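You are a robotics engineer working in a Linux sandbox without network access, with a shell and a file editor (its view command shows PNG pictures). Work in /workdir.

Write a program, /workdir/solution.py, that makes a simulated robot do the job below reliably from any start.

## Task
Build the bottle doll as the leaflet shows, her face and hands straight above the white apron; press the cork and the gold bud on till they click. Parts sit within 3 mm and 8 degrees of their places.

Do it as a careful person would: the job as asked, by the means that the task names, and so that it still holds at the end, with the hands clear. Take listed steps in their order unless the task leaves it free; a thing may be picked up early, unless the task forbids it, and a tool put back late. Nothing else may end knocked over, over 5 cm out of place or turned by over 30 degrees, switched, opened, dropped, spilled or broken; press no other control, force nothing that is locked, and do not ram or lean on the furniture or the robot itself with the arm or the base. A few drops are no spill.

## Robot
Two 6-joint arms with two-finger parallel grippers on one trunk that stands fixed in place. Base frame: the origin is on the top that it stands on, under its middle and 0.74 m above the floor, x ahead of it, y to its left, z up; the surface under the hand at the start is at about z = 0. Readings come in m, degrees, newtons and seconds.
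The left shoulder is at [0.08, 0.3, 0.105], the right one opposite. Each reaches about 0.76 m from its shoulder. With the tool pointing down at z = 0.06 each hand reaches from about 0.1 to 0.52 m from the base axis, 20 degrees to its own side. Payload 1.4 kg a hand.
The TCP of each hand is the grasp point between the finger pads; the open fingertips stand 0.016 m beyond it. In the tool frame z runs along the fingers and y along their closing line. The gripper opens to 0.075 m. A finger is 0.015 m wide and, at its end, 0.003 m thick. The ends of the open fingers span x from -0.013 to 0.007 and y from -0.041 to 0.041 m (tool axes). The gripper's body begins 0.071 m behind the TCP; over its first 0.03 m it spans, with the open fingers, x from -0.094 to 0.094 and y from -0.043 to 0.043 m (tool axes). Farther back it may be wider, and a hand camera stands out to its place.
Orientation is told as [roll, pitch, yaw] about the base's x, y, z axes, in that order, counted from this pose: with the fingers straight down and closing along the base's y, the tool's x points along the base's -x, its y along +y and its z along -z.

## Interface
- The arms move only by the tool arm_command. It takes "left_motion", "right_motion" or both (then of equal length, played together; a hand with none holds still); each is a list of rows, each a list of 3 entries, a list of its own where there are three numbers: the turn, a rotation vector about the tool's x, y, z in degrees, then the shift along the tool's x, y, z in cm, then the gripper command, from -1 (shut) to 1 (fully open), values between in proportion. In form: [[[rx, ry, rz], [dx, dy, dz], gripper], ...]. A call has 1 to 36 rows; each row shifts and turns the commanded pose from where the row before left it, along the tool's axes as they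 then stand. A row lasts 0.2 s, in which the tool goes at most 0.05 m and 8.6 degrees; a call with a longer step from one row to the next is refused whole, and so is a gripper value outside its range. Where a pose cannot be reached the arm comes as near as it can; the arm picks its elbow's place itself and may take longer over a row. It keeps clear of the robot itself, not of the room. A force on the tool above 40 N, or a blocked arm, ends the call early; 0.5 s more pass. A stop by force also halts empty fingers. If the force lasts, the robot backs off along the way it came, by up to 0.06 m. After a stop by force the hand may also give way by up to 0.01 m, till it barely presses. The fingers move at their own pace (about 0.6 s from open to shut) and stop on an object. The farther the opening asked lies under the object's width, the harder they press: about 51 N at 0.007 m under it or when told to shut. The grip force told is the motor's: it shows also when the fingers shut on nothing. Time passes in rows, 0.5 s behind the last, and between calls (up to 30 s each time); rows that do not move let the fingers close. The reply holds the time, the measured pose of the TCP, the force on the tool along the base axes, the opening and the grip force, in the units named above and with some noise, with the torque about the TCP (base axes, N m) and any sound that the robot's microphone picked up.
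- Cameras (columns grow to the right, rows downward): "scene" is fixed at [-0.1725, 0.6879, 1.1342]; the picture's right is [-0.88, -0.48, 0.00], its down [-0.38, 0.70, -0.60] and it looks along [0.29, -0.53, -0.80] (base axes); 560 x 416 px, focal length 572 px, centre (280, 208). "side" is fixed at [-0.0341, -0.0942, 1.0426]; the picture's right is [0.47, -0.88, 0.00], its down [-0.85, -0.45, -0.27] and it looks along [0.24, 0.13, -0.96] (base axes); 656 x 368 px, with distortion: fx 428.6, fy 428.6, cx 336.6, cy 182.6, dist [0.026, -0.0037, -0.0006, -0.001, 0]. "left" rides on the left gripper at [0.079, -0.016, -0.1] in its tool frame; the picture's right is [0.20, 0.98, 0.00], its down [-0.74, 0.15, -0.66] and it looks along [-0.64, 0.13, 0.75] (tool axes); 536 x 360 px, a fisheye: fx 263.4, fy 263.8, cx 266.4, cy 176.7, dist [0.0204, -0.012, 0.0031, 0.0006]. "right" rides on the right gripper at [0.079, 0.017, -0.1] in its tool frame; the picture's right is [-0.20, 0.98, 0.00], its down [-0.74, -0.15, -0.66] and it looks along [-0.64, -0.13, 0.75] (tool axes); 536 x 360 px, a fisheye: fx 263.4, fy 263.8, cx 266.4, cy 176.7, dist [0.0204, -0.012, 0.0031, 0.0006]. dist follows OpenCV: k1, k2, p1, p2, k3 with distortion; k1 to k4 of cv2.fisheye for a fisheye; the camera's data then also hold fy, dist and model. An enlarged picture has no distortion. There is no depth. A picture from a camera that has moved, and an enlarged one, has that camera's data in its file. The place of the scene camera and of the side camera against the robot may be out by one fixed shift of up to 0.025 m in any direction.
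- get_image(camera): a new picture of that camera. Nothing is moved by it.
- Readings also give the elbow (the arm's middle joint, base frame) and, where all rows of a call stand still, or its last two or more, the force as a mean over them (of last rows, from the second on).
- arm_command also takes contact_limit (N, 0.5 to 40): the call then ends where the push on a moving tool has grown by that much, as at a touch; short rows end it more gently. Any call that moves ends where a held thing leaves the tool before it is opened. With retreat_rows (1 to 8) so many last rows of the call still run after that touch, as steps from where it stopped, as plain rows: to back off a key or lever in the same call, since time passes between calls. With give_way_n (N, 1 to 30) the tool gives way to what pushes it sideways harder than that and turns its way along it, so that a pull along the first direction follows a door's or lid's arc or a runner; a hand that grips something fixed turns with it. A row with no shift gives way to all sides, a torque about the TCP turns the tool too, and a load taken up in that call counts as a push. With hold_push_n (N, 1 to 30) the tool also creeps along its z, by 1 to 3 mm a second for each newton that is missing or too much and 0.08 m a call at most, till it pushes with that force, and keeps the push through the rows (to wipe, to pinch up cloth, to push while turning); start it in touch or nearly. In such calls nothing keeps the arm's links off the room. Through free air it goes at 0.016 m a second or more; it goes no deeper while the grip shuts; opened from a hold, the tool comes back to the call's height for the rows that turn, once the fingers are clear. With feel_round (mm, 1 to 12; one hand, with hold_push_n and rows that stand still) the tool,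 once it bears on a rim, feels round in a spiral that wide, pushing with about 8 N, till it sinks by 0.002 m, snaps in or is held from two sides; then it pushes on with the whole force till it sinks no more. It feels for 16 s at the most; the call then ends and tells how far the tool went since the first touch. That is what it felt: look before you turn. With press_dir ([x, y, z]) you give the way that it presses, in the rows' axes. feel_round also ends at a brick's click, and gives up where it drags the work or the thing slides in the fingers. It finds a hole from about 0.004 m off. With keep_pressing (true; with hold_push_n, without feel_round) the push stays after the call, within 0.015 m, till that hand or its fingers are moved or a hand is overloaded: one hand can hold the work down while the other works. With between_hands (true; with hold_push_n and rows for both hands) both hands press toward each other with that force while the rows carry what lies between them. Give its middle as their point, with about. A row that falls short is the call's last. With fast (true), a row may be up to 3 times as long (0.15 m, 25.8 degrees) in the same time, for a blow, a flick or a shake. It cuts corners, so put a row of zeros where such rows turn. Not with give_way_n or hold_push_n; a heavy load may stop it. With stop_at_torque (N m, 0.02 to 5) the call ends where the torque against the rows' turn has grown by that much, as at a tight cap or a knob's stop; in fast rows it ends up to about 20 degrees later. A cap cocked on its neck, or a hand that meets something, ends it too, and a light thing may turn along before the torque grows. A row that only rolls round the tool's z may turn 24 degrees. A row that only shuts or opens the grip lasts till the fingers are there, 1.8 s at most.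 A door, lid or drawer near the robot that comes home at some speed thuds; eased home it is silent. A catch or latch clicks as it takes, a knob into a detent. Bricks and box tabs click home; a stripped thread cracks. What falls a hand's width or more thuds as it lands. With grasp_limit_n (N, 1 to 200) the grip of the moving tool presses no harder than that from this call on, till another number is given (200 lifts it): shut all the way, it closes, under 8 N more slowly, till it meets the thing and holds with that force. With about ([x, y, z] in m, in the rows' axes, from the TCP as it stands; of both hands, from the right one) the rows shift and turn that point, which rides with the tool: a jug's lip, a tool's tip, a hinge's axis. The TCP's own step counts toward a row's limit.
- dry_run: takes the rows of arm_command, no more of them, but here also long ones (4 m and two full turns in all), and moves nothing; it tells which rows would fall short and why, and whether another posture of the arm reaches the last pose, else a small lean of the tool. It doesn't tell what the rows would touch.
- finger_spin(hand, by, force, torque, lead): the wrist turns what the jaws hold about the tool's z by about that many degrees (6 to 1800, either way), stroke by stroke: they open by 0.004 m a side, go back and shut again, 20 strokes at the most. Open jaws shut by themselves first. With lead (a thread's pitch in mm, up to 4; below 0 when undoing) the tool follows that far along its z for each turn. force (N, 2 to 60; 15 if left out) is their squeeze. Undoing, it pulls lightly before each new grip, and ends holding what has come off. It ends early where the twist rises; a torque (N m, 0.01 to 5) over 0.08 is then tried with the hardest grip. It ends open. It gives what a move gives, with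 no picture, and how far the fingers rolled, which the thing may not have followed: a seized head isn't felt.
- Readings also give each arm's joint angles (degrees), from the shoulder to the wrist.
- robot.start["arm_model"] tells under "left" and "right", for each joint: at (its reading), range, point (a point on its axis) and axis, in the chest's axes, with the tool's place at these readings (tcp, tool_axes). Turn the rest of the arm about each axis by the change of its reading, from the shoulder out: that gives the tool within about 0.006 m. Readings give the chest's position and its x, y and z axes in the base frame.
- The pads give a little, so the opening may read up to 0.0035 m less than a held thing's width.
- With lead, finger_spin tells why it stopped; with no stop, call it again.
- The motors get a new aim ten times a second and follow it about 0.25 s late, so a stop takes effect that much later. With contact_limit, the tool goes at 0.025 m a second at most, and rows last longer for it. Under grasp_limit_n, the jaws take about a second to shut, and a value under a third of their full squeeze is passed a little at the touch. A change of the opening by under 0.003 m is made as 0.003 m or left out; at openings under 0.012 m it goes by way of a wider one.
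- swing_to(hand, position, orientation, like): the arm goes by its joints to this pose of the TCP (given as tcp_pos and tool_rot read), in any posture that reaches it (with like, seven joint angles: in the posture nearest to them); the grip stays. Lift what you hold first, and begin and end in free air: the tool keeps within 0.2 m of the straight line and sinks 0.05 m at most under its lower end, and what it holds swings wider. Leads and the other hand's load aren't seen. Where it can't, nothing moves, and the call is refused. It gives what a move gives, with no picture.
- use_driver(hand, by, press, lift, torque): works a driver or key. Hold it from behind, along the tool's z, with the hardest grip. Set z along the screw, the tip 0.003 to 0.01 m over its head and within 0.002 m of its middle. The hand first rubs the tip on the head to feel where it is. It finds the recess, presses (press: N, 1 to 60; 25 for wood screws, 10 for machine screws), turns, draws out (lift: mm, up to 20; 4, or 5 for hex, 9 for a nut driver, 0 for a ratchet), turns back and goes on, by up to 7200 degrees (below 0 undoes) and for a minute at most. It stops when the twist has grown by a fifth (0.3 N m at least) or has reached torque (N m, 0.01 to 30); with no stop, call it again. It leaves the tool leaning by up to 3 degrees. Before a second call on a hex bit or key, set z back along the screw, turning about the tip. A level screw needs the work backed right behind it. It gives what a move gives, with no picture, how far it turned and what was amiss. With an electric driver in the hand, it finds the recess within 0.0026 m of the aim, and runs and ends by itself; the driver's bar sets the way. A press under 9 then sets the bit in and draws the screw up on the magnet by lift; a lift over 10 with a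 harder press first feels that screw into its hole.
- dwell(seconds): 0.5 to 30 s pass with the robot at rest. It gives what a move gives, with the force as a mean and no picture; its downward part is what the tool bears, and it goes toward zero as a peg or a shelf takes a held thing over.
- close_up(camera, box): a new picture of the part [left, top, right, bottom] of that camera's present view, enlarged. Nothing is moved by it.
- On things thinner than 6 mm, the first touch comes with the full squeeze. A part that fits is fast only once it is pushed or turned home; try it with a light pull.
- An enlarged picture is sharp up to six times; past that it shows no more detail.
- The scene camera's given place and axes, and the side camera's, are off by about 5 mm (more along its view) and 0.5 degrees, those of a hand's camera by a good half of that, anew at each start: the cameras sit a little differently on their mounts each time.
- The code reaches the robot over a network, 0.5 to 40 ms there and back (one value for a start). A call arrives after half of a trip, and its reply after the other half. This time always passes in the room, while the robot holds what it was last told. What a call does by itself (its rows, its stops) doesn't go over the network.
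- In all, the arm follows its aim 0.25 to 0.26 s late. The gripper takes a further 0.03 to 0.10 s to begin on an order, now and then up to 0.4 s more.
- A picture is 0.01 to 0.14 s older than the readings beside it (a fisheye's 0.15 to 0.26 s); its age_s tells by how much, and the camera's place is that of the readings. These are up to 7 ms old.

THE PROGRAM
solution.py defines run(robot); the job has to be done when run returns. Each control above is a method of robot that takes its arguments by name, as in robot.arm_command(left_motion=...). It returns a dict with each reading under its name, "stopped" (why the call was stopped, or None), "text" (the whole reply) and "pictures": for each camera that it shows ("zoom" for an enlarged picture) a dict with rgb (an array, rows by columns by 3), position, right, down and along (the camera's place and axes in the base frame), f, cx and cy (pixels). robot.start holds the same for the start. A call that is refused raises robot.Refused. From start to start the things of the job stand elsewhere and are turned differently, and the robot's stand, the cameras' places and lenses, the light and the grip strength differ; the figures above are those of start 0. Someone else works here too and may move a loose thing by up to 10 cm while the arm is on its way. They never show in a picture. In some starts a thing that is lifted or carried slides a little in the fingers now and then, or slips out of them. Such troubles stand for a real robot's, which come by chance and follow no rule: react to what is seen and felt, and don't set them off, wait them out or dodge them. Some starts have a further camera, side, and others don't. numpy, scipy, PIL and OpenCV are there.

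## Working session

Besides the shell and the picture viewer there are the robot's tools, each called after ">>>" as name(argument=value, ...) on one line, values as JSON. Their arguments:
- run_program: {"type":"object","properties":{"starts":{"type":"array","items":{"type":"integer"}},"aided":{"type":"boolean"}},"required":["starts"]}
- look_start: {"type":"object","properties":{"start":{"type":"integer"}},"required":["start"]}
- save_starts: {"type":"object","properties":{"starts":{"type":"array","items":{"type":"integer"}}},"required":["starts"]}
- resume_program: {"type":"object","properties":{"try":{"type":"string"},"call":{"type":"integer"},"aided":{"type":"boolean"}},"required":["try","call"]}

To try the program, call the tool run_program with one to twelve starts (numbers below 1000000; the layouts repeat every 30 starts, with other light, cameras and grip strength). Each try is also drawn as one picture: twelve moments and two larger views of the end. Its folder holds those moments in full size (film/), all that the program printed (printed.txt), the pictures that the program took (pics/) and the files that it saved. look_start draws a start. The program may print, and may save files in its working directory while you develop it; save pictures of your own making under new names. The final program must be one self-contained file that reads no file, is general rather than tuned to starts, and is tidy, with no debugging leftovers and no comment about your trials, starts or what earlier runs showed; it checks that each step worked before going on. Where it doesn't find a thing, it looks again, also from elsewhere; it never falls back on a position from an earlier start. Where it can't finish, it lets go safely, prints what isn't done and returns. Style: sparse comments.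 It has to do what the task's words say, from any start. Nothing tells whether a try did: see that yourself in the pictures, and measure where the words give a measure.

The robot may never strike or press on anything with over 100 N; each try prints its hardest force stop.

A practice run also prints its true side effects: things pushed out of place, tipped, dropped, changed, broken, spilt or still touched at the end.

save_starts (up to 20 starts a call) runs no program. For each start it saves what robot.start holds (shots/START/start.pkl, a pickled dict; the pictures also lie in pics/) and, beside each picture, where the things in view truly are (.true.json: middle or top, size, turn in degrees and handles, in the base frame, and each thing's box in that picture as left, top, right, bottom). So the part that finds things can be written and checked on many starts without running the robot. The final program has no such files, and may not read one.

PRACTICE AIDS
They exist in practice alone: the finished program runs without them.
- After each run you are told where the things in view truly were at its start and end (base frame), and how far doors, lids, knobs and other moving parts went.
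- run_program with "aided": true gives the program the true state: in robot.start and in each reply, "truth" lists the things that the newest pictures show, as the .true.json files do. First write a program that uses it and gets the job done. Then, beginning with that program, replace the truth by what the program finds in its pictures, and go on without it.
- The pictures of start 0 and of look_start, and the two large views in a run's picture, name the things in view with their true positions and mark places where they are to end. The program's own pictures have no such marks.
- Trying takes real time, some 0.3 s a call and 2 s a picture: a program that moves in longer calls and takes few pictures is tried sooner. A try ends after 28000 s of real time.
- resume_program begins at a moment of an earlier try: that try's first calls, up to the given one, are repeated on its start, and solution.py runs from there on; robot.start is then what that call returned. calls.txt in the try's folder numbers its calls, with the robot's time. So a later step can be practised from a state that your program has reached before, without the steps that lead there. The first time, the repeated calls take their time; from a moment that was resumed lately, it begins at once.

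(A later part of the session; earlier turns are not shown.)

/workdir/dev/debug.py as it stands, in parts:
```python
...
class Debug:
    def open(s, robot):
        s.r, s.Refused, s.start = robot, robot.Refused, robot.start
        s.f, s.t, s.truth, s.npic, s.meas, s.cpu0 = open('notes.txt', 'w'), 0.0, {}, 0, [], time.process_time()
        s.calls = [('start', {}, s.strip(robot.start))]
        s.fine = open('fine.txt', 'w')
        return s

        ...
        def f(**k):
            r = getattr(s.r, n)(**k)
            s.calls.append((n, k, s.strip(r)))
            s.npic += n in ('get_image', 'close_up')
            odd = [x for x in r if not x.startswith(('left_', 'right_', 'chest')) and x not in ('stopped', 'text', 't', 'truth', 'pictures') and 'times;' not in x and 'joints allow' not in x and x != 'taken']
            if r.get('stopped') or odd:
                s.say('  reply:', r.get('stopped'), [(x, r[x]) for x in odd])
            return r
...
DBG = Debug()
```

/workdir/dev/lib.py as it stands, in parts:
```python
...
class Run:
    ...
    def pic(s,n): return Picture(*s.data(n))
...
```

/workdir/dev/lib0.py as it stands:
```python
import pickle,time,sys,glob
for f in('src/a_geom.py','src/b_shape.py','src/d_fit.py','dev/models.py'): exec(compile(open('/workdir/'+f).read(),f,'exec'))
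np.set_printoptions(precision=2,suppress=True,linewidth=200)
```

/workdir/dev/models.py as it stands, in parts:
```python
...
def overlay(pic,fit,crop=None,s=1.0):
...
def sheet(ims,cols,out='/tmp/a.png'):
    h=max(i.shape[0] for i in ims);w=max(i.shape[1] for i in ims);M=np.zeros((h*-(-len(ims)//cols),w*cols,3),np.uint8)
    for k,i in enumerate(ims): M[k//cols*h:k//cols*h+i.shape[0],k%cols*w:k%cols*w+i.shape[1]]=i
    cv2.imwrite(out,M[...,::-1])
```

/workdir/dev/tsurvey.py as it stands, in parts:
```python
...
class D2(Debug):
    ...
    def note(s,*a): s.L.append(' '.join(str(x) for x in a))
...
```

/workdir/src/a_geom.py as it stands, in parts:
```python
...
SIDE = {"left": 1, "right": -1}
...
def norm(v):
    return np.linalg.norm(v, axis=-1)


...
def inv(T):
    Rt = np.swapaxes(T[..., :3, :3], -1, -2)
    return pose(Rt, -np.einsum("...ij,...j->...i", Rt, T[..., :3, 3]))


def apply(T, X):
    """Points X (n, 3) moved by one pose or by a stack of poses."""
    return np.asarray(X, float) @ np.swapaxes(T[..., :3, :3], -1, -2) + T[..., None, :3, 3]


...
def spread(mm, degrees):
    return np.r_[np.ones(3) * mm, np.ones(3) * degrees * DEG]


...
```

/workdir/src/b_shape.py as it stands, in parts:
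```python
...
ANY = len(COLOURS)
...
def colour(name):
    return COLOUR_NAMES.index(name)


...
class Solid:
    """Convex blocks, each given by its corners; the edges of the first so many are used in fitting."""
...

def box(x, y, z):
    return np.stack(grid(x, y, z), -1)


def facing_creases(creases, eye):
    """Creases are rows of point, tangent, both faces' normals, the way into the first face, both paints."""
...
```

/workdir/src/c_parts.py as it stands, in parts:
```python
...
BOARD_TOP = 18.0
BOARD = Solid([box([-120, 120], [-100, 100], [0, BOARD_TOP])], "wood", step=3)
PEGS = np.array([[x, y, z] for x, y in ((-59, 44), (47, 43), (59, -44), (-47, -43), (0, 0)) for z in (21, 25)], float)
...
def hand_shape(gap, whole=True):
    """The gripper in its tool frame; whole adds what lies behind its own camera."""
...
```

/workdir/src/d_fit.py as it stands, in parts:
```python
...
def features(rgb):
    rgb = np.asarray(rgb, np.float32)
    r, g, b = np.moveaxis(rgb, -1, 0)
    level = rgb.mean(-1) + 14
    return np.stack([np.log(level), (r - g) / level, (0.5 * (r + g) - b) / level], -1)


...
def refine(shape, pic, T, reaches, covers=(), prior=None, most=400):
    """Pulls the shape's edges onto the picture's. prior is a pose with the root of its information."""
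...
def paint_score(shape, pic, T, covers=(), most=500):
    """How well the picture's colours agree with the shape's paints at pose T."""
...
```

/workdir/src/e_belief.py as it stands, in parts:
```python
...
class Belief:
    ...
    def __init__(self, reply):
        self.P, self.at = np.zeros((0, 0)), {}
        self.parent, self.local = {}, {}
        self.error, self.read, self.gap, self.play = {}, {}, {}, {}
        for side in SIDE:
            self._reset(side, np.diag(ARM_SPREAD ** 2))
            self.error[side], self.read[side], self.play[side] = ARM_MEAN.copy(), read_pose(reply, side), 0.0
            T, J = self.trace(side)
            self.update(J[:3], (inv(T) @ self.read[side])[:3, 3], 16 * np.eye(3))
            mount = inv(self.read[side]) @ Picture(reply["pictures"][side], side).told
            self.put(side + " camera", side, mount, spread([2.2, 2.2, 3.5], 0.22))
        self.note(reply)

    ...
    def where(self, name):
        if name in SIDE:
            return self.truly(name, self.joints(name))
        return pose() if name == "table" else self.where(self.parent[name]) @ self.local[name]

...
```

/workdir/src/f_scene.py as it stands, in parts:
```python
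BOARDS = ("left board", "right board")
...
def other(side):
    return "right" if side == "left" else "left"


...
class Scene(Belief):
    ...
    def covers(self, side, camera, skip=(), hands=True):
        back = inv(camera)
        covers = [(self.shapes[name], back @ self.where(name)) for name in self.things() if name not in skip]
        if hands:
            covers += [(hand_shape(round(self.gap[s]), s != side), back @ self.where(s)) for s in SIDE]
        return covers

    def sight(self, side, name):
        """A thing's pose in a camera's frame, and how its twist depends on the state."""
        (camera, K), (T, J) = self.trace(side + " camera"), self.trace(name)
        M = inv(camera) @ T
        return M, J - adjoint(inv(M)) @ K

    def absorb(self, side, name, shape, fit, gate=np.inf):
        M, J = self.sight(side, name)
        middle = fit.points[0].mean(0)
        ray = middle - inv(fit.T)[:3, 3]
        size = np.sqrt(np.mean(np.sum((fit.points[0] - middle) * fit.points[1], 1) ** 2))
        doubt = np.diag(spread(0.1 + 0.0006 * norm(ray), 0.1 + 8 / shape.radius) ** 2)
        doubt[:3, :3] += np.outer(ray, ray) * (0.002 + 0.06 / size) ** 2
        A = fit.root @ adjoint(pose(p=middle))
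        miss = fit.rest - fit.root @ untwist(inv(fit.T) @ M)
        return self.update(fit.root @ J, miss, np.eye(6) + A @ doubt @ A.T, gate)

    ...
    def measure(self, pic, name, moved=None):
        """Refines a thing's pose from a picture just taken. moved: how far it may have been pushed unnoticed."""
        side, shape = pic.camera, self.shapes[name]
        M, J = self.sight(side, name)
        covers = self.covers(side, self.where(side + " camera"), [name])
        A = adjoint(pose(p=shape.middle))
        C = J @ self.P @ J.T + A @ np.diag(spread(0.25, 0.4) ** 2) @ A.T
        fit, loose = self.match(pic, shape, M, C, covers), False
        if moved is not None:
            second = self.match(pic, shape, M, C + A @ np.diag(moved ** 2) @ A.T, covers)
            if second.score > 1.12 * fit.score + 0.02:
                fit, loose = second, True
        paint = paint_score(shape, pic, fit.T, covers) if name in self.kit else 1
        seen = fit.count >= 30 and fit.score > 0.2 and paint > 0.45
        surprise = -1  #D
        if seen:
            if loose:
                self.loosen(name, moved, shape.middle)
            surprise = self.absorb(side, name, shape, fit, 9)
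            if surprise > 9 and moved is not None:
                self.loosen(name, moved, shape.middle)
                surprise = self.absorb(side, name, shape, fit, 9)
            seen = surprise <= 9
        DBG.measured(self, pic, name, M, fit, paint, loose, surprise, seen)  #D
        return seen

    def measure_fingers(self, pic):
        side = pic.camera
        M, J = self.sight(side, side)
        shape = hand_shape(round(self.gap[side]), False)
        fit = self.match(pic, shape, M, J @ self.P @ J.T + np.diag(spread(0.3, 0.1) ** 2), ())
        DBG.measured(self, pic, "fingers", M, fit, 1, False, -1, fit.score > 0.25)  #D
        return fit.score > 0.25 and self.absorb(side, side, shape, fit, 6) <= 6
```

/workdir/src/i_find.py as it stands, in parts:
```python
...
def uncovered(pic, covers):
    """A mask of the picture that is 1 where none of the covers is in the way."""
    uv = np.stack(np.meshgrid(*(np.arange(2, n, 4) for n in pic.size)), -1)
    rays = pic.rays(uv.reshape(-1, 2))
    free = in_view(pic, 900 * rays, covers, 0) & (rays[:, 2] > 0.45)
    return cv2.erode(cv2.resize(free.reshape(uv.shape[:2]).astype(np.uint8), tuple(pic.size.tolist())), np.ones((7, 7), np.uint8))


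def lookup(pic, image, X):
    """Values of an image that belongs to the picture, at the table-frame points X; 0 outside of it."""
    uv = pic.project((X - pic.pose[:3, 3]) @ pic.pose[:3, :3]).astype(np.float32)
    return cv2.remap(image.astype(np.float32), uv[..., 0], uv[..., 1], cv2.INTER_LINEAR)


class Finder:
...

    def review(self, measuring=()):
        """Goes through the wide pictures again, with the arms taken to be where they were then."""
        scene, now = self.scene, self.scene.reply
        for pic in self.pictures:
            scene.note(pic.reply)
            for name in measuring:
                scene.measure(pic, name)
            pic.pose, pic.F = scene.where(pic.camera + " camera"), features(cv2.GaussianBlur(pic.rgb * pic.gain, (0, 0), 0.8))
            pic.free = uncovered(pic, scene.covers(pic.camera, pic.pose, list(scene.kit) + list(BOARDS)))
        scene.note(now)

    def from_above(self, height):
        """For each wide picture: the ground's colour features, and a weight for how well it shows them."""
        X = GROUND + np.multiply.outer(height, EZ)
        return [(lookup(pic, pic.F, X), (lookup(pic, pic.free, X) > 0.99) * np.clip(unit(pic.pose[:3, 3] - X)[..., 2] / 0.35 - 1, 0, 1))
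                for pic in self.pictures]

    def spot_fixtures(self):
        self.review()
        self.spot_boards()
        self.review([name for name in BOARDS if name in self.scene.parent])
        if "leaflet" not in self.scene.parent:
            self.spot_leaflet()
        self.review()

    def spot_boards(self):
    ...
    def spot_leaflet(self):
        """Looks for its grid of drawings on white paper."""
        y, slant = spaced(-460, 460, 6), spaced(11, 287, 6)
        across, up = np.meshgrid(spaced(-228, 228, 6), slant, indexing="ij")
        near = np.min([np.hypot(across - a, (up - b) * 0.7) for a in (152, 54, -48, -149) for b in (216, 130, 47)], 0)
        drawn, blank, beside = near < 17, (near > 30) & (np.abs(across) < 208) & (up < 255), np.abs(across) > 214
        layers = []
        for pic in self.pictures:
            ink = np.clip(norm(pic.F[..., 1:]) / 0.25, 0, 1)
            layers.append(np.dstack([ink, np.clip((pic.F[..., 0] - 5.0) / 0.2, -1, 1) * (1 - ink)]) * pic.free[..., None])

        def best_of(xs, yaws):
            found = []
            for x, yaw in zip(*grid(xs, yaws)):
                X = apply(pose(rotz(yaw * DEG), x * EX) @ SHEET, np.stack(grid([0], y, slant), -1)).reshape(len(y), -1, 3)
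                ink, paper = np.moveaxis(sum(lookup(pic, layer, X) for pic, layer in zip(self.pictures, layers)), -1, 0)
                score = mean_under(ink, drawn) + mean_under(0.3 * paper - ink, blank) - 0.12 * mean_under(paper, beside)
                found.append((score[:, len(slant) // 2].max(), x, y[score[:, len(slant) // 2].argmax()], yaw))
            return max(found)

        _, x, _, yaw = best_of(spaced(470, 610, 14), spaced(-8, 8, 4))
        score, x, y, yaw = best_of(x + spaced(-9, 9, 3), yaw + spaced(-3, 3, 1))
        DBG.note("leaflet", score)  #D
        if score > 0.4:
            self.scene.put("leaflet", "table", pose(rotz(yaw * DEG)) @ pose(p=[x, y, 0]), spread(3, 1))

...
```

```bash
cd /workdir && sed -i 's/pose(rotz(yaw \* DEG)) @ pose(p=\[x, y, 0\])/pose(rotz(yaw * DEG), x * EX) @ pose(p=y * EY)/' src/i_find.py && export OMP_NUM_THREADS=1; python3 dev/tsurvey.py 4 5 v > /tmp/o1 & python3 dev/tsurvey.py 7 8 v > /tmp/o2; wait; cat /tmp/o1 /tmp/o2 | grep -v "n 0 pt\|fingers\|bottl" | cut -c1-220; cat >> dev/tsurvey.py <<'EOF'
    if len(sys.argv)>3:
        ims=[]
        for m in DBG.meas:
            if 'board' in m['name'] and m['count']>30:
                p=r.pic(m['pic']);cv=[(hand_shape(0,False),m['poses'][m['side']])];f=refine(BOARD,p,m['T'],[3],cv,(m['T'],np.diag([1e3]*3+[1e5]*3)));ims.append(overlay(p,f,s=0.8)[70:-70])
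        sheet(ims[:12],4)
EOF
python3 dev/tsurvey.py 4 5 v >/dev/null
```

```text
start2 [0.9 0.9 0.9] 8 ['0.41', '0.46', '1.79'] off[2.2 5.2 0.2]  0.0/0 dyaw -0.5 | off[  0.  -10.1  -0.2]  0.1/0 dyaw -1.3 | off[  9.7 -10.8   0. ]  0.0/0 dyaw 1.0 su 9.4
   see p0 l left board sc 0.57 n 123 pt 1.00 su 3.0 d 6.6 2.7 off[ 5.8  5.  -0. ] tilt 0.0/0 dyaw -0.7
   see p0 l right board sc 0.02 n 27 pt 1.00 su -1.0 UNSEEN d 19.4 1.8 off[ 3.  3. -0.] tilt 0.0/0 dyaw -2.0
   see p0 l left board sc 0.64 n 93 pt 1.00 su 2.8 d 7.6 0.7 off[ 9.1  7.8 -0. ] tilt 0.0/0 dyaw 1.3
   see p0 l left board sc 0.68 n 163 pt 1.00 su 4.7 d 11.5 2.2 off[ 3.1  0.9 -0. ] tilt 0.0/0 dyaw -0.4
   see p0 l right board sc 0.63 n 178 pt 1.00 su 3.2 d 9.6 1.6 off[-1.8 -7.8 -0. ] tilt 0.0/0 dyaw -1.1
   see p0 l left board sc 0.64 n 230 pt 1.00 su 1.7 d 1.8 0.3 off[ 3.  -0.5  0. ] tilt 0.0/0 dyaw -0.4
   see p0 r left board sc 0.42 n 80 pt 1.00 su 2.3 d 37.8 4.2 off[3.7 0.5 0. ] tilt 0.0/0 dyaw -0.2
   see p0 r right board sc 0.74 n 233 pt 1.00 su 6.8 d 9.4 3.2 off[  1.1 -11.5  -0.1] tilt 0.0/0 dyaw -1.6
   see p0 r right board sc 0.63 n 228 pt 1.00 su 9.0 d 4.3 3.2 off[ -0.8 -10.7  -0.2] tilt 0.1/0 dyaw -1.4
   see p0 r left board sc 0.71 n 95 pt 1.00 su 9.4 UNSEEN d 11.5 3.4 off[1.2 8.1 0.2] tilt 0.0/0 dyaw -0.3
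   see p0 r right board sc 0.67 n 210 pt 1.00 su 1.7 d 4.0 0.2 off[ -0.2 -11.4  -0.2] tilt 0.1/0 dyaw -1.3
   see p0 r left board sc 0.73 n 107 pt 1.00 su 4.6 d 7.3 1.0 off[1.9 6.2 0.2] tilt 0.0/0 dyaw -0.4
   see p0 r right board sc 0.72 n 134 pt 1.00 su 3.6 d 4.5 0.5 off[  0.  -10.1  -0.2] tilt 0.1/0 dyaw -1.3
start27 [1. 1. 1.] 8 ['0.38', '0.45', '1.81'] off[0.3 2.9 0.1]  0.0/0 dyaw 0.1 | off[ -1.1 -11.3  -0.1]  0.0/0 dyaw -0.6 | off[ 19.5 -12.4   0. ]  0.0/0 dyaw -1.0 su 10.0
   see p0 l left board sc 0.67 n 152 pt 1.00 su 3.0 d 21.0 4.5 off[16.5 -0.1 -0. ] tilt 0.0/0 dyaw 1.5
   see p0 l left board sc 0.49 n 113 pt 1.00 su 2.6 d 4.0 1.5 off[12.  -1.5 -0. ] tilt 0.0/0 dyaw 2.2
   see p0 l left board sc 0.65 n 171 pt 1.00 su 1.9 d 4.4 1.0 off[10.1 -3.3 -0. ] tilt 0.0/0 dyaw 1.8
   see p0 l right board sc 0.48 n 162 pt 1.00 su 1.7 d 18.1 4.5 off[ 14.7 -12.    0. ] tilt 0.0/0 dyaw 0.9
   see p0 l left board sc 0.62 n 237 pt 1.00 su 6.5 d 14.3 0.6 off[ 1.4 -4.3 -0. ] tilt 0.0/0 dyaw -0.2
   see p0 r left board sc 0.56 n 83 pt 1.00 su 2.1 d 22.4 1.8 off[ 3.3 -3.3 -0. ] tilt 0.0/0 dyaw 0.1
   see p0 r right board sc 0.70 n 221 pt 1.00 su 4.2 d 5.6 2.1 off[ -1.4 -13.4  -0.1] tilt 0.0/0 dyaw -0.9
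   see p0 r right board sc 0.66 n 228 pt 1.00 su 5.0 d 5.6 2.4 off[ -2.3 -13.   -0.1] tilt 0.0/0 dyaw -0.7
   see p0 r left board sc 0.65 n 174 pt 1.00 su 10.0 UNSEEN d 14.5 3.6 off[0.1 4.1 0.1] tilt 0.0/0 dyaw 0.0
   see p0 r right board sc 0.69 n 173 pt 1.00 su 2.0 d 4.5 0.7 off[ -1.5 -12.7  -0.1] tilt 0.0/0 dyaw -0.7
   see p0 r left board sc 0.68 n 106 pt 1.00 su 3.3 d 4.8 0.5 off[0.2 3.5 0.1] tilt 0.0/0 dyaw 0.1
   see p0 r right board sc 0.65 n 180 pt 1.00 su 3.7 d 4.2 0.4 off[ -1.1 -11.3  -0.1] tilt 0.0/0 dyaw -0.6
```

View /tmp/a.png

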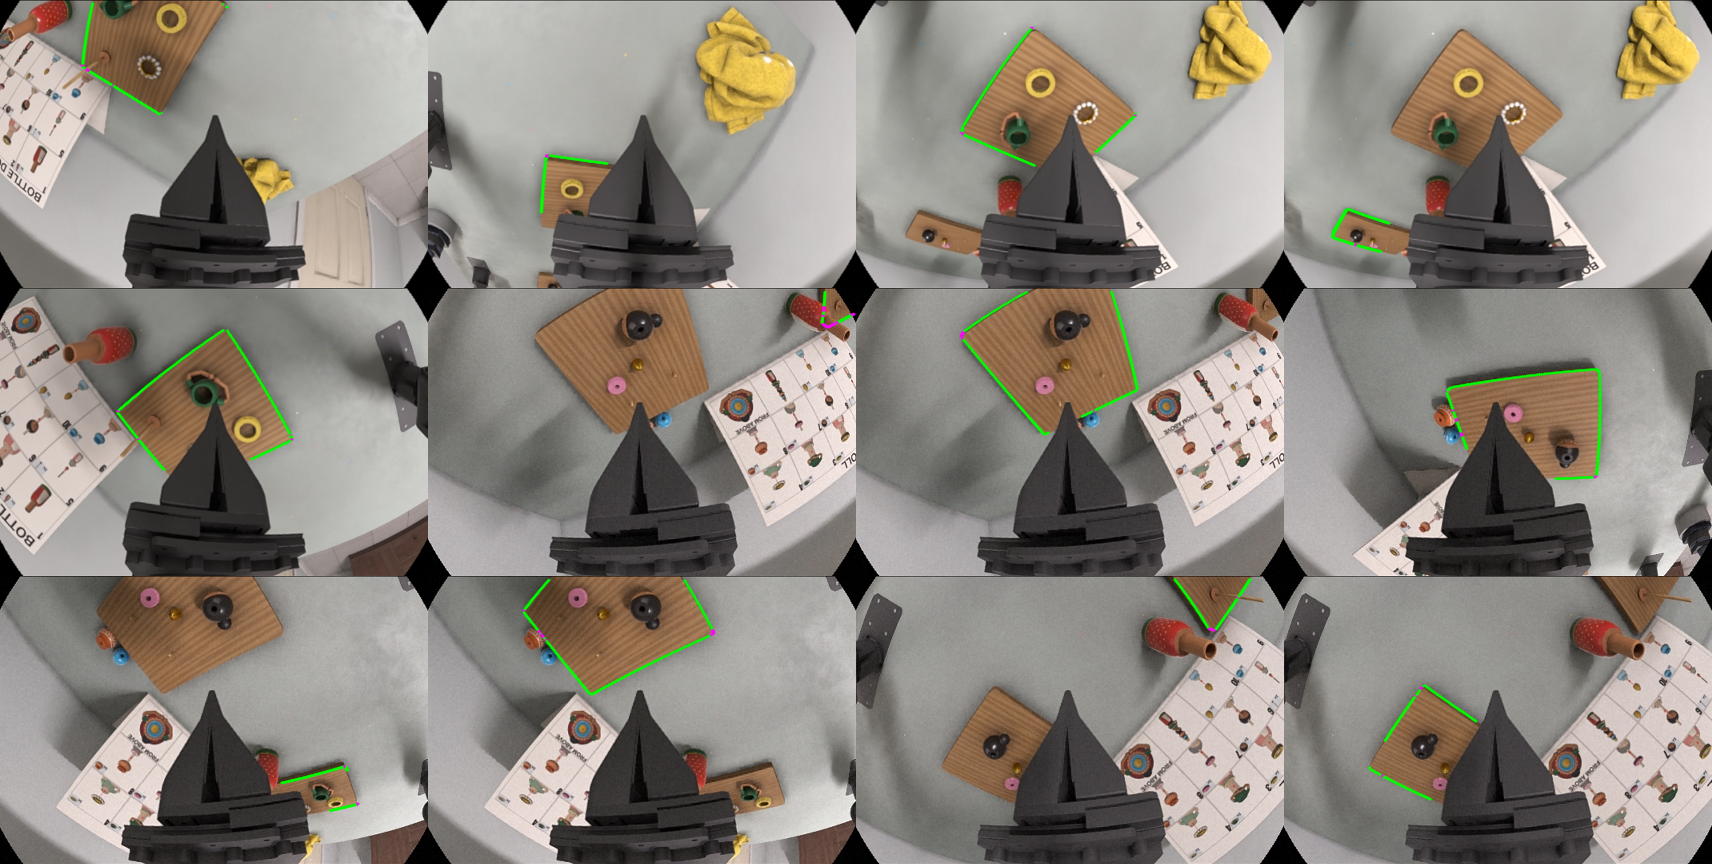

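```bash
cd /workdir && python3 - <<'EOF'
s=open('src/i_find.py').read()
a=s.index("    def review(");b=s.index("    def from_above")
s=s[:a]+'''    def replay(self):
        """Goes through the wide pictures again, with the arms taken to be where they were then."""
        now = self.scene.reply
        for pic in self.pictures:
            self.scene.note(pic.reply)
            yield pic
        self.scene.note(now)

    def review(self):
        scene = self.scene
        for pic in self.replay():
            pic.pose, pic.F = scene.where(pic.camera + " camera"), features(cv2.GaussianBlur(pic.rgb * pic.gain, (0, 0), 0.8))
            pic.free = uncovered(pic, scene.covers(pic.camera, pic.pose, list(scene.kit) + list(BOARDS)))

    def measure_boards(self, own):
        for pic in self.replay():
            name = (pic.camera if own else other(pic.camera)) + " board"
            if name in self.scene.parent:
                self.scene.measure(pic, name)

'''+s[b:]
s=s.replace('''        self.review([name for name in BOARDS if name in self.scene.parent])
        if "leaflet" not in self.scene.parent:
            self.spot_leaflet()
        self.review()
''','''        doubt = self.scene.P.copy()
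        for _ in range(2):
            self.scene.P = doubt.copy()
            self.measure_boards(own=True)
        self.measure_boards(own=False)
        self.review()
        if "leaflet" not in self.scene.parent:
            self.spot_leaflet()
            self.review()
''')
open('src/i_find.py','w').write(s)
EOF
export OMP_NUM_THREADS=1; python3 dev/tsurvey.py 0 6 > /tmp/o1 & python3 dev/tsurvey.py 6 12 > /tmp/o2; wait; cat /tmp/o1 /tmp/o2 | grep -v bottl | sed 's/ 0.[01]\/0 //g'; cat /tmp/o1 /tmp/o2 | grep -o "[a-z]* #[1-9] [0-9]*" | tr '\n' ' '
```

```text
start1 [0.9 0.8 0.8] 9 ['0.40', '0.40', '1.70'] off[1.4 8.  0. ] dyaw -0.5 | off[-4.7  1.2 -0. ] dyaw -1.0 | off[ 6.8 -2.6  0. ] dyaw -2.0 su 14.1
start13 [1.  1.  1.1] 10 ['0.41', '0.44', '1.78'] off[ 0.7  2.8 -0. ] dyaw 0.1 | off[ 0.3 -3.3 -0. ] dyaw 0.1 | off[ 0.5 -3.3 -0. ] dyaw -1.0 su 7.9
start16 [1.6 1.5 1.6] 9 ['0.40', '0.42', '1.48'] off[3.1 3.7 0. ] dyaw -0.4 | off[ 0.7 -2.  -0. ] dyaw -0.2 | off[-1.1  0.   0. ] dyaw 1.0 su 9.7
start19 [1.2 1.1 1.1] 9 ['0.42', '0.43', '1.67'] off[-3.3  1.7 -0. ] dyaw -0.8 | off[-9.9 -3.9  0. ] dyaw 0.5 | off[ 2.4 -6.4 -0. ] dyaw -2.0 su 7.3
start2 [0.9 0.9 0.9] 9 ['0.41', '0.46', '1.81'] off[4.  4.9 0. ] dyaw -0.4 | off[ 0.2 -6.4 -0. ] dyaw -0.9 | off[ 6.5 -4.8  0. ] dyaw 1.0 su 4.7
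start20 [1.1 1.1 1.1] 8 ['0.37', '0.36', '1.68'] off[-4.   6.7  0. ] dyaw 1.0 | off[ 1.3  1.6 -0. ] dyaw 0.2 | off[ 2.4  3.3 -0. ] dyaw 1.0 su 9.5
sash #1 3 /workdir/src/f_scene.py:130: RuntimeWarning: divide by zero encountered in scalar divide
  doubt[:3, :3] += np.outer(ray, ray) * (0.002 + 0.06 / size) ** 2
/workdir/src/f_scene.py:133: RuntimeWarning: invalid value encountered in matmul
  return self.update(fit.root @ J, miss, np.eye(6) + A @ doubt @ A.T, gate)
numpy/linalg/_linalg.py:2431: RuntimeWarning: invalid value encountered in det
  r = _umath_linalg.det(a, signature=signature)
Traceback (most recent call last):
  File "/workdir/dev/tsurvey.py", line 17, in <module>
    fd.spot_fixtures();t4=time.time()
    ~~~~~~~~~~~~~~~~^^
  File "/workdir/src/i_find.py", line 84, in spot_fixtures
    self.measure_boards(own=False)
    ~~~~~~~~~~~~~~~~~~~^^^^^^^^^^^
  File "/workdir/src/i_find.py", line 69, in measure_boards
    self.scene.measure(pic, name)
    ~~~~~~~~~~~~~~~~~~^^^^^^^^^^^
  File "/workdir/src/f_scene.py", line 179, in measure
    DBG.measured(self, pic, name, M, fit, paint, loose, surprise, seen)  #D
    ~~~~~~~~~~~~^^^^^^^^^^^^^^^^^^^^^^^^^^^^^^^^^^^^^^^^^^^^^^^^^^^^^^^
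  File "<string>", line 63, in measured
  File "/workdir/src/a_geom.py", line 66, in untwist
    return np.concatenate([T[..., :3, 3], rotvec(T[..., :3, :3])], -1)
                                          ~~~~~~^^^^^^^^^^^^^^^^
  File "/workdir/src/a_geom.py", line 20, in rotvec
    return Rotation.from_matrix(R).as_rotvec()
           ~~~~~~~~~~~~~~~~~~~~^^^
  File "scipy/spatial/transform/_rotation.pyx", line 1159, in scipy.spatial.transform._rotation.Rotation.from_matrix
numpy.linalg.LinAlgError: SVD did not converge
```

```bash
cd /workdir && python3 - <<'EOF'
s=open('src/f_scene.py').read()
a=s.index("    def absorb(");b=s.index("        A = fit.root @ adjoint")
s=s[:a]+'''    def absorb(self, pic, name, shape, fit, gate=np.inf):
        M, J = self.sight(pic.camera, name)
        middle = fit.points[0].mean(0)
        ray = middle - inv(fit.T)[:3, 3]
        size = 1 + np.sqrt(np.mean(np.sum((fit.points[0] - middle) * fit.points[1], 1) ** 2))
        pixel = norm(ray) / pic.f[0]
        doubt = np.diag(spread(0.1 + 0.0003 * norm(ray) + 0.5 * pixel, 0.1 + 8 / shape.radius + 30 * pixel / size) ** 2)
        doubt[:3, :3] += np.outer(ray, ray) * (0.002 + (0.04 + 0.35 * pixel) / size) ** 2
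'''+s[b:]
s=s.replace("self.absorb(side, name, shape, fit, 9)","self.absorb(pic, name, shape, fit, 9)").replace("self.absorb(side, side, shape, fit, 6)","self.absorb(pic, side, shape, fit, 6)")
open('src/f_scene.py','w').write(s)
EOF
export OMP_NUM_THREADS=1; python3 dev/tsurvey.py 3 4 v > /tmp/o1 & python3 dev/tsurvey.py 0 1 v > /tmp/o2; wait; cat /tmp/o1 /tmp/o2 | grep -v "n 0 pt\|fingers\|bottl" | cut -c1-220 | sed 's/tilt 0.[01]\/0 //;s/pt 1.00//;s/see p0//'
```

```text
start19 [1.2 1.1 1.1] 8 ['0.42', '0.43', '1.66'] off[-2.6  6.1 -0. ]  0.0/0 dyaw -0.9 | off[-6.9  9.7  0. ]  0.0/0 dyaw 0.0 | off[ 5.4 -6.4 -0. ]  0.0/0 dyaw -2.0 su 3.8
    l left board sc 0.72 n 180  su 1.2 d 7.8 3.6 off[-3.2 -0.6 -0. ] dyaw -1.7
    l left board sc 0.59 n 175  su 1.1 d 3.3 1.0 off[-1.8 -0.6 -0. ] dyaw -0.8
    l left board sc 0.73 n 173  su 0.9 d 3.3 0.4 off[-0.1  0.3 -0. ] dyaw -0.6
    l left board sc 0.65 n 209  su 2.2 d 1.7 1.1 off[-0.8  1.2 -0. ] dyaw -0.7
    r right board sc 0.59 n 104  su 0.5 d 8.0 0.7 off[-8.1 -3.  -0. ] dyaw 2.9
    r right board sc 0.33 n 194  su 3.2 d 2.7 3.6 off[-19.6   1.6   0. ] dyaw 3.3
    r right board sc 0.29 n 196  su 3.8 d 13.0 1.2 off[-14.7   7.5  -0. ] dyaw 1.7
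    r right board sc 0.23 n 248  su 1.4 d 4.0 0.1 off[-12.1   7.9  -0. ] dyaw 1.1
    l left board sc 0.71 n 180  su 0.2 d 0.8 0.2 off[-1.   0.4 -0. ] dyaw -0.7
    l left board sc 0.59 n 175  su 0.7 d 1.4 0.6 off[-0.3 -0.  -0. ] dyaw -0.5
    l left board sc 0.73 n 173  su 0.5 d 1.4 0.3 off[ 0.1  0.6 -0. ] dyaw -0.5
    l left board sc 0.65 n 209  su 2.1 d 2.4 0.9 off[-0.7  1.3 -0. ] dyaw -0.7
    r right board sc 0.56 n 62  su 0.7 d 0.5 0.4 off[-12.3   7.6  -0. ] dyaw 0.9
    r right board sc 0.53 n 198  su 2.9 d 6.7 3.8 off[-2.1 15.2 -0. ] dyaw -0.2
    r right board sc 0.28 n 220  su 2.6 d 11.3 1.0 off[-9.3 14.2 -0. ] dyaw 0.5
    r right board sc 0.22 n 249  su 1.3 d 2.0 0.4 off[-10.4  13.6  -0. ] dyaw 0.8
    l right board sc 0.42 n 71  su 1.3 d 11.7 0.7 off[-8.6 12.7 -0. ] dyaw 0.7
    l right board sc 0.53 n 274  su 2.3 d 14.4 1.4 off[-8.1  9.1 -0. ] dyaw 0.2
    r left board sc 0.50 n 76  su 0.8 d 6.2 1.0 off[-2.7  5.5 -0. ] dyaw -1.0
    r left board sc 0.58 n 232  su 3.7 d 16.2 4.3 off[-2.6  6.1 -0. ] dyaw -0.9
start1 [0.9 0.8 0.8] 8 ['0.40', '0.40', '1.78'] off[2.6 1.5 0. ]  0.0/0 dyaw -0.1 | off[ 1.1  1.7 -0. ]  0.0/0 dyaw -0.8 | off[ 3.5 -1.   0. ]  0.0/0 dyaw -1.0 su 4.1
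    l left board sc 0.68 n 213  su 0.7 d 3.4 1.1 off[-1.9 -5.3 -0. ] dyaw -2.0
    l left board sc 0.64 n 155  su 1.6 d 6.8 0.9 off[-0.  -2.2 -0. ] dyaw -0.2
    l left board sc 0.70 n 225  su 0.8 d 2.9 0.4 off[ 1.3 -0.6 -0. ] dyaw 0.1
    l left board sc 0.64 n 204  su 2.3 d 2.4 1.2 off[ 0.4  0.1 -0. ] dyaw -0.2
    r right board sc 0.67 n 115  su 2.7 d 23.6 5.5 off[ 3.6  6.7 -0. ] dyaw -4.6
    r right board sc 0.47 n 205  su 4.1 d 10.4 2.7 off[ 6.7 11.8  0. ] dyaw -2.3
    r right board sc 0.61 n 180  su 3.9 d 12.0 1.8 off[ 3.5  4.5 -0. ] dyaw -1.3
    r right board sc 0.57 n 305  su 3.0 d 3.7 1.7 off[ 3.1  3.3 -0. ] dyaw -1.5
    l left board sc 0.68 n 213  su 0.1 d 1.3 0.1 off[ 1.3 -0.8 -0. ] dyaw -0.1
    l left board sc 0.64 n 155  su 0.7 d 2.3 0.4 off[ 1.9 -0.1 -0. ] dyaw 0.5
    l left board sc 0.70 n 225  su 0.4 d 1.0 0.2 off[ 1.7  0.2 -0. ] dyaw 0.4
    l left board sc 0.64 n 204  su 2.1 d 3.3 0.9 off[ 0.4  0.6 -0. ] dyaw -0.1
    r right board sc 0.67 n 115  su 0.7 d 0.9 0.7 off[ 5.4  1.6 -0. ] dyaw -1.4
    r right board sc 0.48 n 205  su 3.9 d 6.8 3.1 off[6.1 9.6 0. ] dyaw -1.4
    r right board sc 0.61 n 180  su 2.8 d 7.8 1.5 off[3.5 5.4 0. ] dyaw -1.0
    r right board sc 0.57 n 306  su 3.1 d 4.1 1.9 off[ 3.7  4.4 -0. ] dyaw -1.5
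    l right board sc 0.57 n 69  su 0.7 d 2.8 0.8 off[3.2 3.9 0. ] dyaw -1.4
    l right board sc 0.58 n 310  su 1.6 d 8.2 1.3 off[ 2.2  2.6 -0. ] dyaw -1.0
    r left board sc 0.34 n 60  su 2.4 d 8.3 1.2 off[2.5 1.9 0. ] dyaw -0.1
    r left board sc 0.37 n 165  su 1.3 d 1.2 1.0 off[2.6 1.7 0. ] dyaw -0.1
    r left board sc 0.47 n 76  su 1.2 d 0.9 0.2 off[2.6 1.5 0. ] dyaw -0.1
```

```bash
cd /workdir && sed -i "s/if 'board' in m\['name'\] and m\['count'\]>30:/if m['name']=='right board' and m['side']=='right' and m['count']>30:/; s/sheet(ims\[:12\],4)/sheet(ims[:4],2)/; s/overlay(p,f,s=0.8)\[70:-70\]/overlay(p,f,s=1.3)[115:-200]/" dev/tsurvey.py && python3 dev/tsurvey.py 3 4 v >/dev/null
```

```text
(no output)
```

View /tmp/a.png

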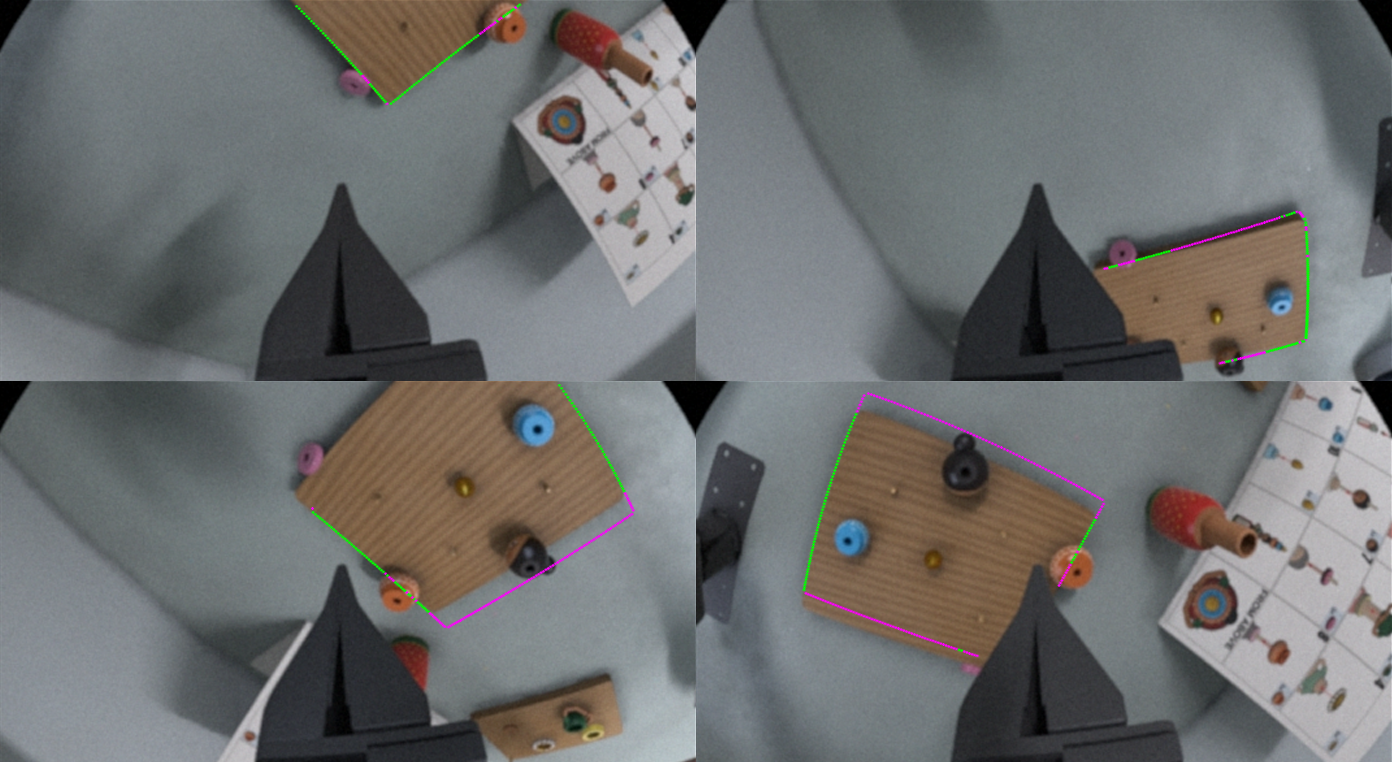

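```bash
cd /workdir && python3 - <<'EOF'
s=open('src/b_shape.py').read()
s=s.replace('''def box(x, y, z):''','''class Slab(Solid):
    """One block, fitted by all its edges; only its top has a known colour."""

    def outline(self, eye, most=400):
        creases = self.creases[::1 + len(self.creases) // (2 * most)].copy()
        creases[:, 15:] = np.where(creases[:, [8, 11]] > 0.9, self.paint, ANY)
        return facing_creases(creases, eye)


def box(x, y, z):''')
open('src/b_shape.py','w').write(s)
s=open('src/c_parts.py').read()
s=s.replace('BOARD = Solid([','BOARD = Slab([').replace('"wood", step=3)','"wood", step=4)')
open('src/c_parts.py','w').write(s)
s=open('src/i_find.py').read()
a=s.index("    def replay(");b=s.index("    def from_above")
s=s[:a]+'''    def replay(self, pictures):
        """Goes through earlier pictures, with the arms taken to be where they were then."""
        now = self.scene.reply
        for pic in pictures:
            self.scene.note(pic.reply)
            yield pic
        self.scene.note(now)

    def review(self):
        scene = self.scene
        for pic in self.replay(self.pictures):
            pic.pose, pic.F = scene.where(pic.camera + " camera"), features(cv2.GaussianBlur(pic.rgb * pic.gain, (0, 0), 0.8))
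            pic.free = uncovered(pic, scene.covers(pic.camera, pic.pose, list(scene.kit) + list(BOARDS)))

    def measure_board(self, side, name):
        """Calibrates an arm on a board, beginning with the picture that shows most of it."""
        if name in self.scene.parent:
            rim = apply(self.scene.where(name), BOARD.creases[:, :3])[None]
            shown = {pic: lookup(pic, pic.free, rim).mean() for pic in self.pictures if pic.camera == side}
            for pic in self.replay(sorted((pic for pic in shown if shown[pic] > 0.3), key=shown.get, reverse=True)):
                self.scene.measure(pic, name, spread([6, 6, 0.1], [0.02, 0.02, 1]))

'''+s[b:]
s=s.replace('''            self.measure_boards(own=True)
        self.measure_boards(own=False)
''','''            for side in SIDE:
                self.measure_board(side, side + " board")
        for side in SIDE:
            self.measure_board(side, other(side) + " board")
''')
open('src/i_find.py','w').write(s)
s=open('src/f_scene.py').read()
s=s.replace("""        paint = paint_score(shape, pic, fit.T, covers) if name in self.kit else 1
        seen = fit.count >= 30 and fit.score > 0.2 and paint > 0.45
""","""        paint = paint_score(shape, pic, fit.T, covers) if name in self.kit else 1.2 * fit.score
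        seen = fit.count >= 30 and fit.score > 0.2 and paint > 0.45
""")
open('src/f_scene.py','w').write(s)
EOF
export OMP_NUM_THREADS=1; python3 dev/tsurvey.py 0 6 > /tmp/o1 & python3 dev/tsurvey.py 6 12 > /tmp/o2; wait; cat /tmp/o1 /tmp/o2 | grep -v bottl | sed 's/ 0.[01]\/0 //g'; cat /tmp/o1 /tmp/o2 | grep -o "[a-z]* #[1-9] [0-9]*" | tr '\n' ' '
```

```text
start1 [0.9 0.8 0.8] 6 ['0.40', '0.40', '1.79'] off[1.7 0.4 0. ] dyaw -0.0 | off[ 0.6  1.2 -0. ] dyaw -0.6 | off[ 0.5 -1.   0. ] dyaw -1.0 su 4.0
start13 [1.  1.  1.1] 6 ['0.41', '0.44', '1.78'] off[ 0.7  1.  -0. ] dyaw 0.3 | off[ 1.6 -1.1 -0. ] dyaw 0.4 | off[ 1.6 -0.   0. ] dyaw 1.0 su 2.5
start16 [1.6 1.5 1.6] 6 ['0.40', '0.42', '1.49'] off[ 2.6  2.8 -0. ] dyaw -0.5 | off[ 0.3 -1.1 -0. ] dyaw -0.3 | off[ 1.7 -1.5  0. ] dyaw 0.0 su 2.5
start19 [1.2 1.1 1.1] 7 ['0.42', '0.43', '1.79'] off[ 0.4  1.3 -0. ] dyaw -0.3 | off[ 0.  -1.4 -0. ] dyaw 0.4 | off[ 3.3 -3.4  0. ] dyaw 0.0 su 4.2
start2 [0.9 0.9 0.9] 8 ['0.41', '0.46', '1.88'] off[3.6 2.  0. ] dyaw -0.3 | off[-0.3 -1.3 -0. ] dyaw -0.9 | off[ 1.4 -3.2 -0. ] dyaw 2.0 su 4.1
start20 [1.1 1.1 1.1] 7 ['0.37', '0.36', '1.68'] off[ 0.6  2.9 -0. ] dyaw 0.1 | off[-0.4 -1.4 -0. ] dyaw -0.4 | off[-2.9 -2.7 -0. ] dyaw 1.0 su 3.9
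start24 [0.9 0.9 0.9] 7 ['0.41', '0.45', '1.88'] off[-1.6  1.1 -0. ] dyaw 0.0 | off[-0.5 -1.7 -0. ] dyaw -0.5 | off[-1.  -2.7  0. ] dyaw 3.0 su 4.0
start27 [1. 1. 1.] 6 ['0.38', '0.45', '2.09'] off[ 0.4  2.3 -0. ] dyaw 0.2 | off[ 1. -3. -0.] dyaw -0.1 | off[ 4.2 -3.2 -0. ] dyaw 1.0 su 4.0
start3 [0.9 0.9 1. ] 7 ['0.39', '0.44', '1.69'] off[0.4 0.6 0. ] dyaw 0.5 | off[ 2.4 -2.4 -0. ] dyaw -0.2 | off[ 1.3 -2.5  0. ] dyaw 2.0 su 4.5
start6 [1.1 1.1 1.1] 7 ['0.44', '0.45', '1.74'] off[ 2.3  1.9 -0. ] dyaw -0.5 | off[ 0.5 -1.5 -0. ] dyaw -0.9 | off[ 5.5 -3.6  0. ] dyaw 2.0 su 3.7
start7 [1.2 1.3 1.3] 8 ['0.40', '0.44', '1.73'] off[ 1.8  0.3 -0. ] dyaw 0.1 | off[ 0.8 -1.6  0. ] dyaw -0.4 | off[ 1.  -3.2  0. ] dyaw 2.0 su 2.1
start8 [0.8 0.8 0.8] 8 ['0.42', '0.46', '1.91'] off[ 1.4  2.  -0. ] dyaw 0.3 | off[ 0.5 -1.3 -0. ] dyaw 0.2 | off[-0.4 -3.3 -0. ] dyaw 1.0 su 4.3
neckl #1 2 sash #1 3 neckl #1 5 
```

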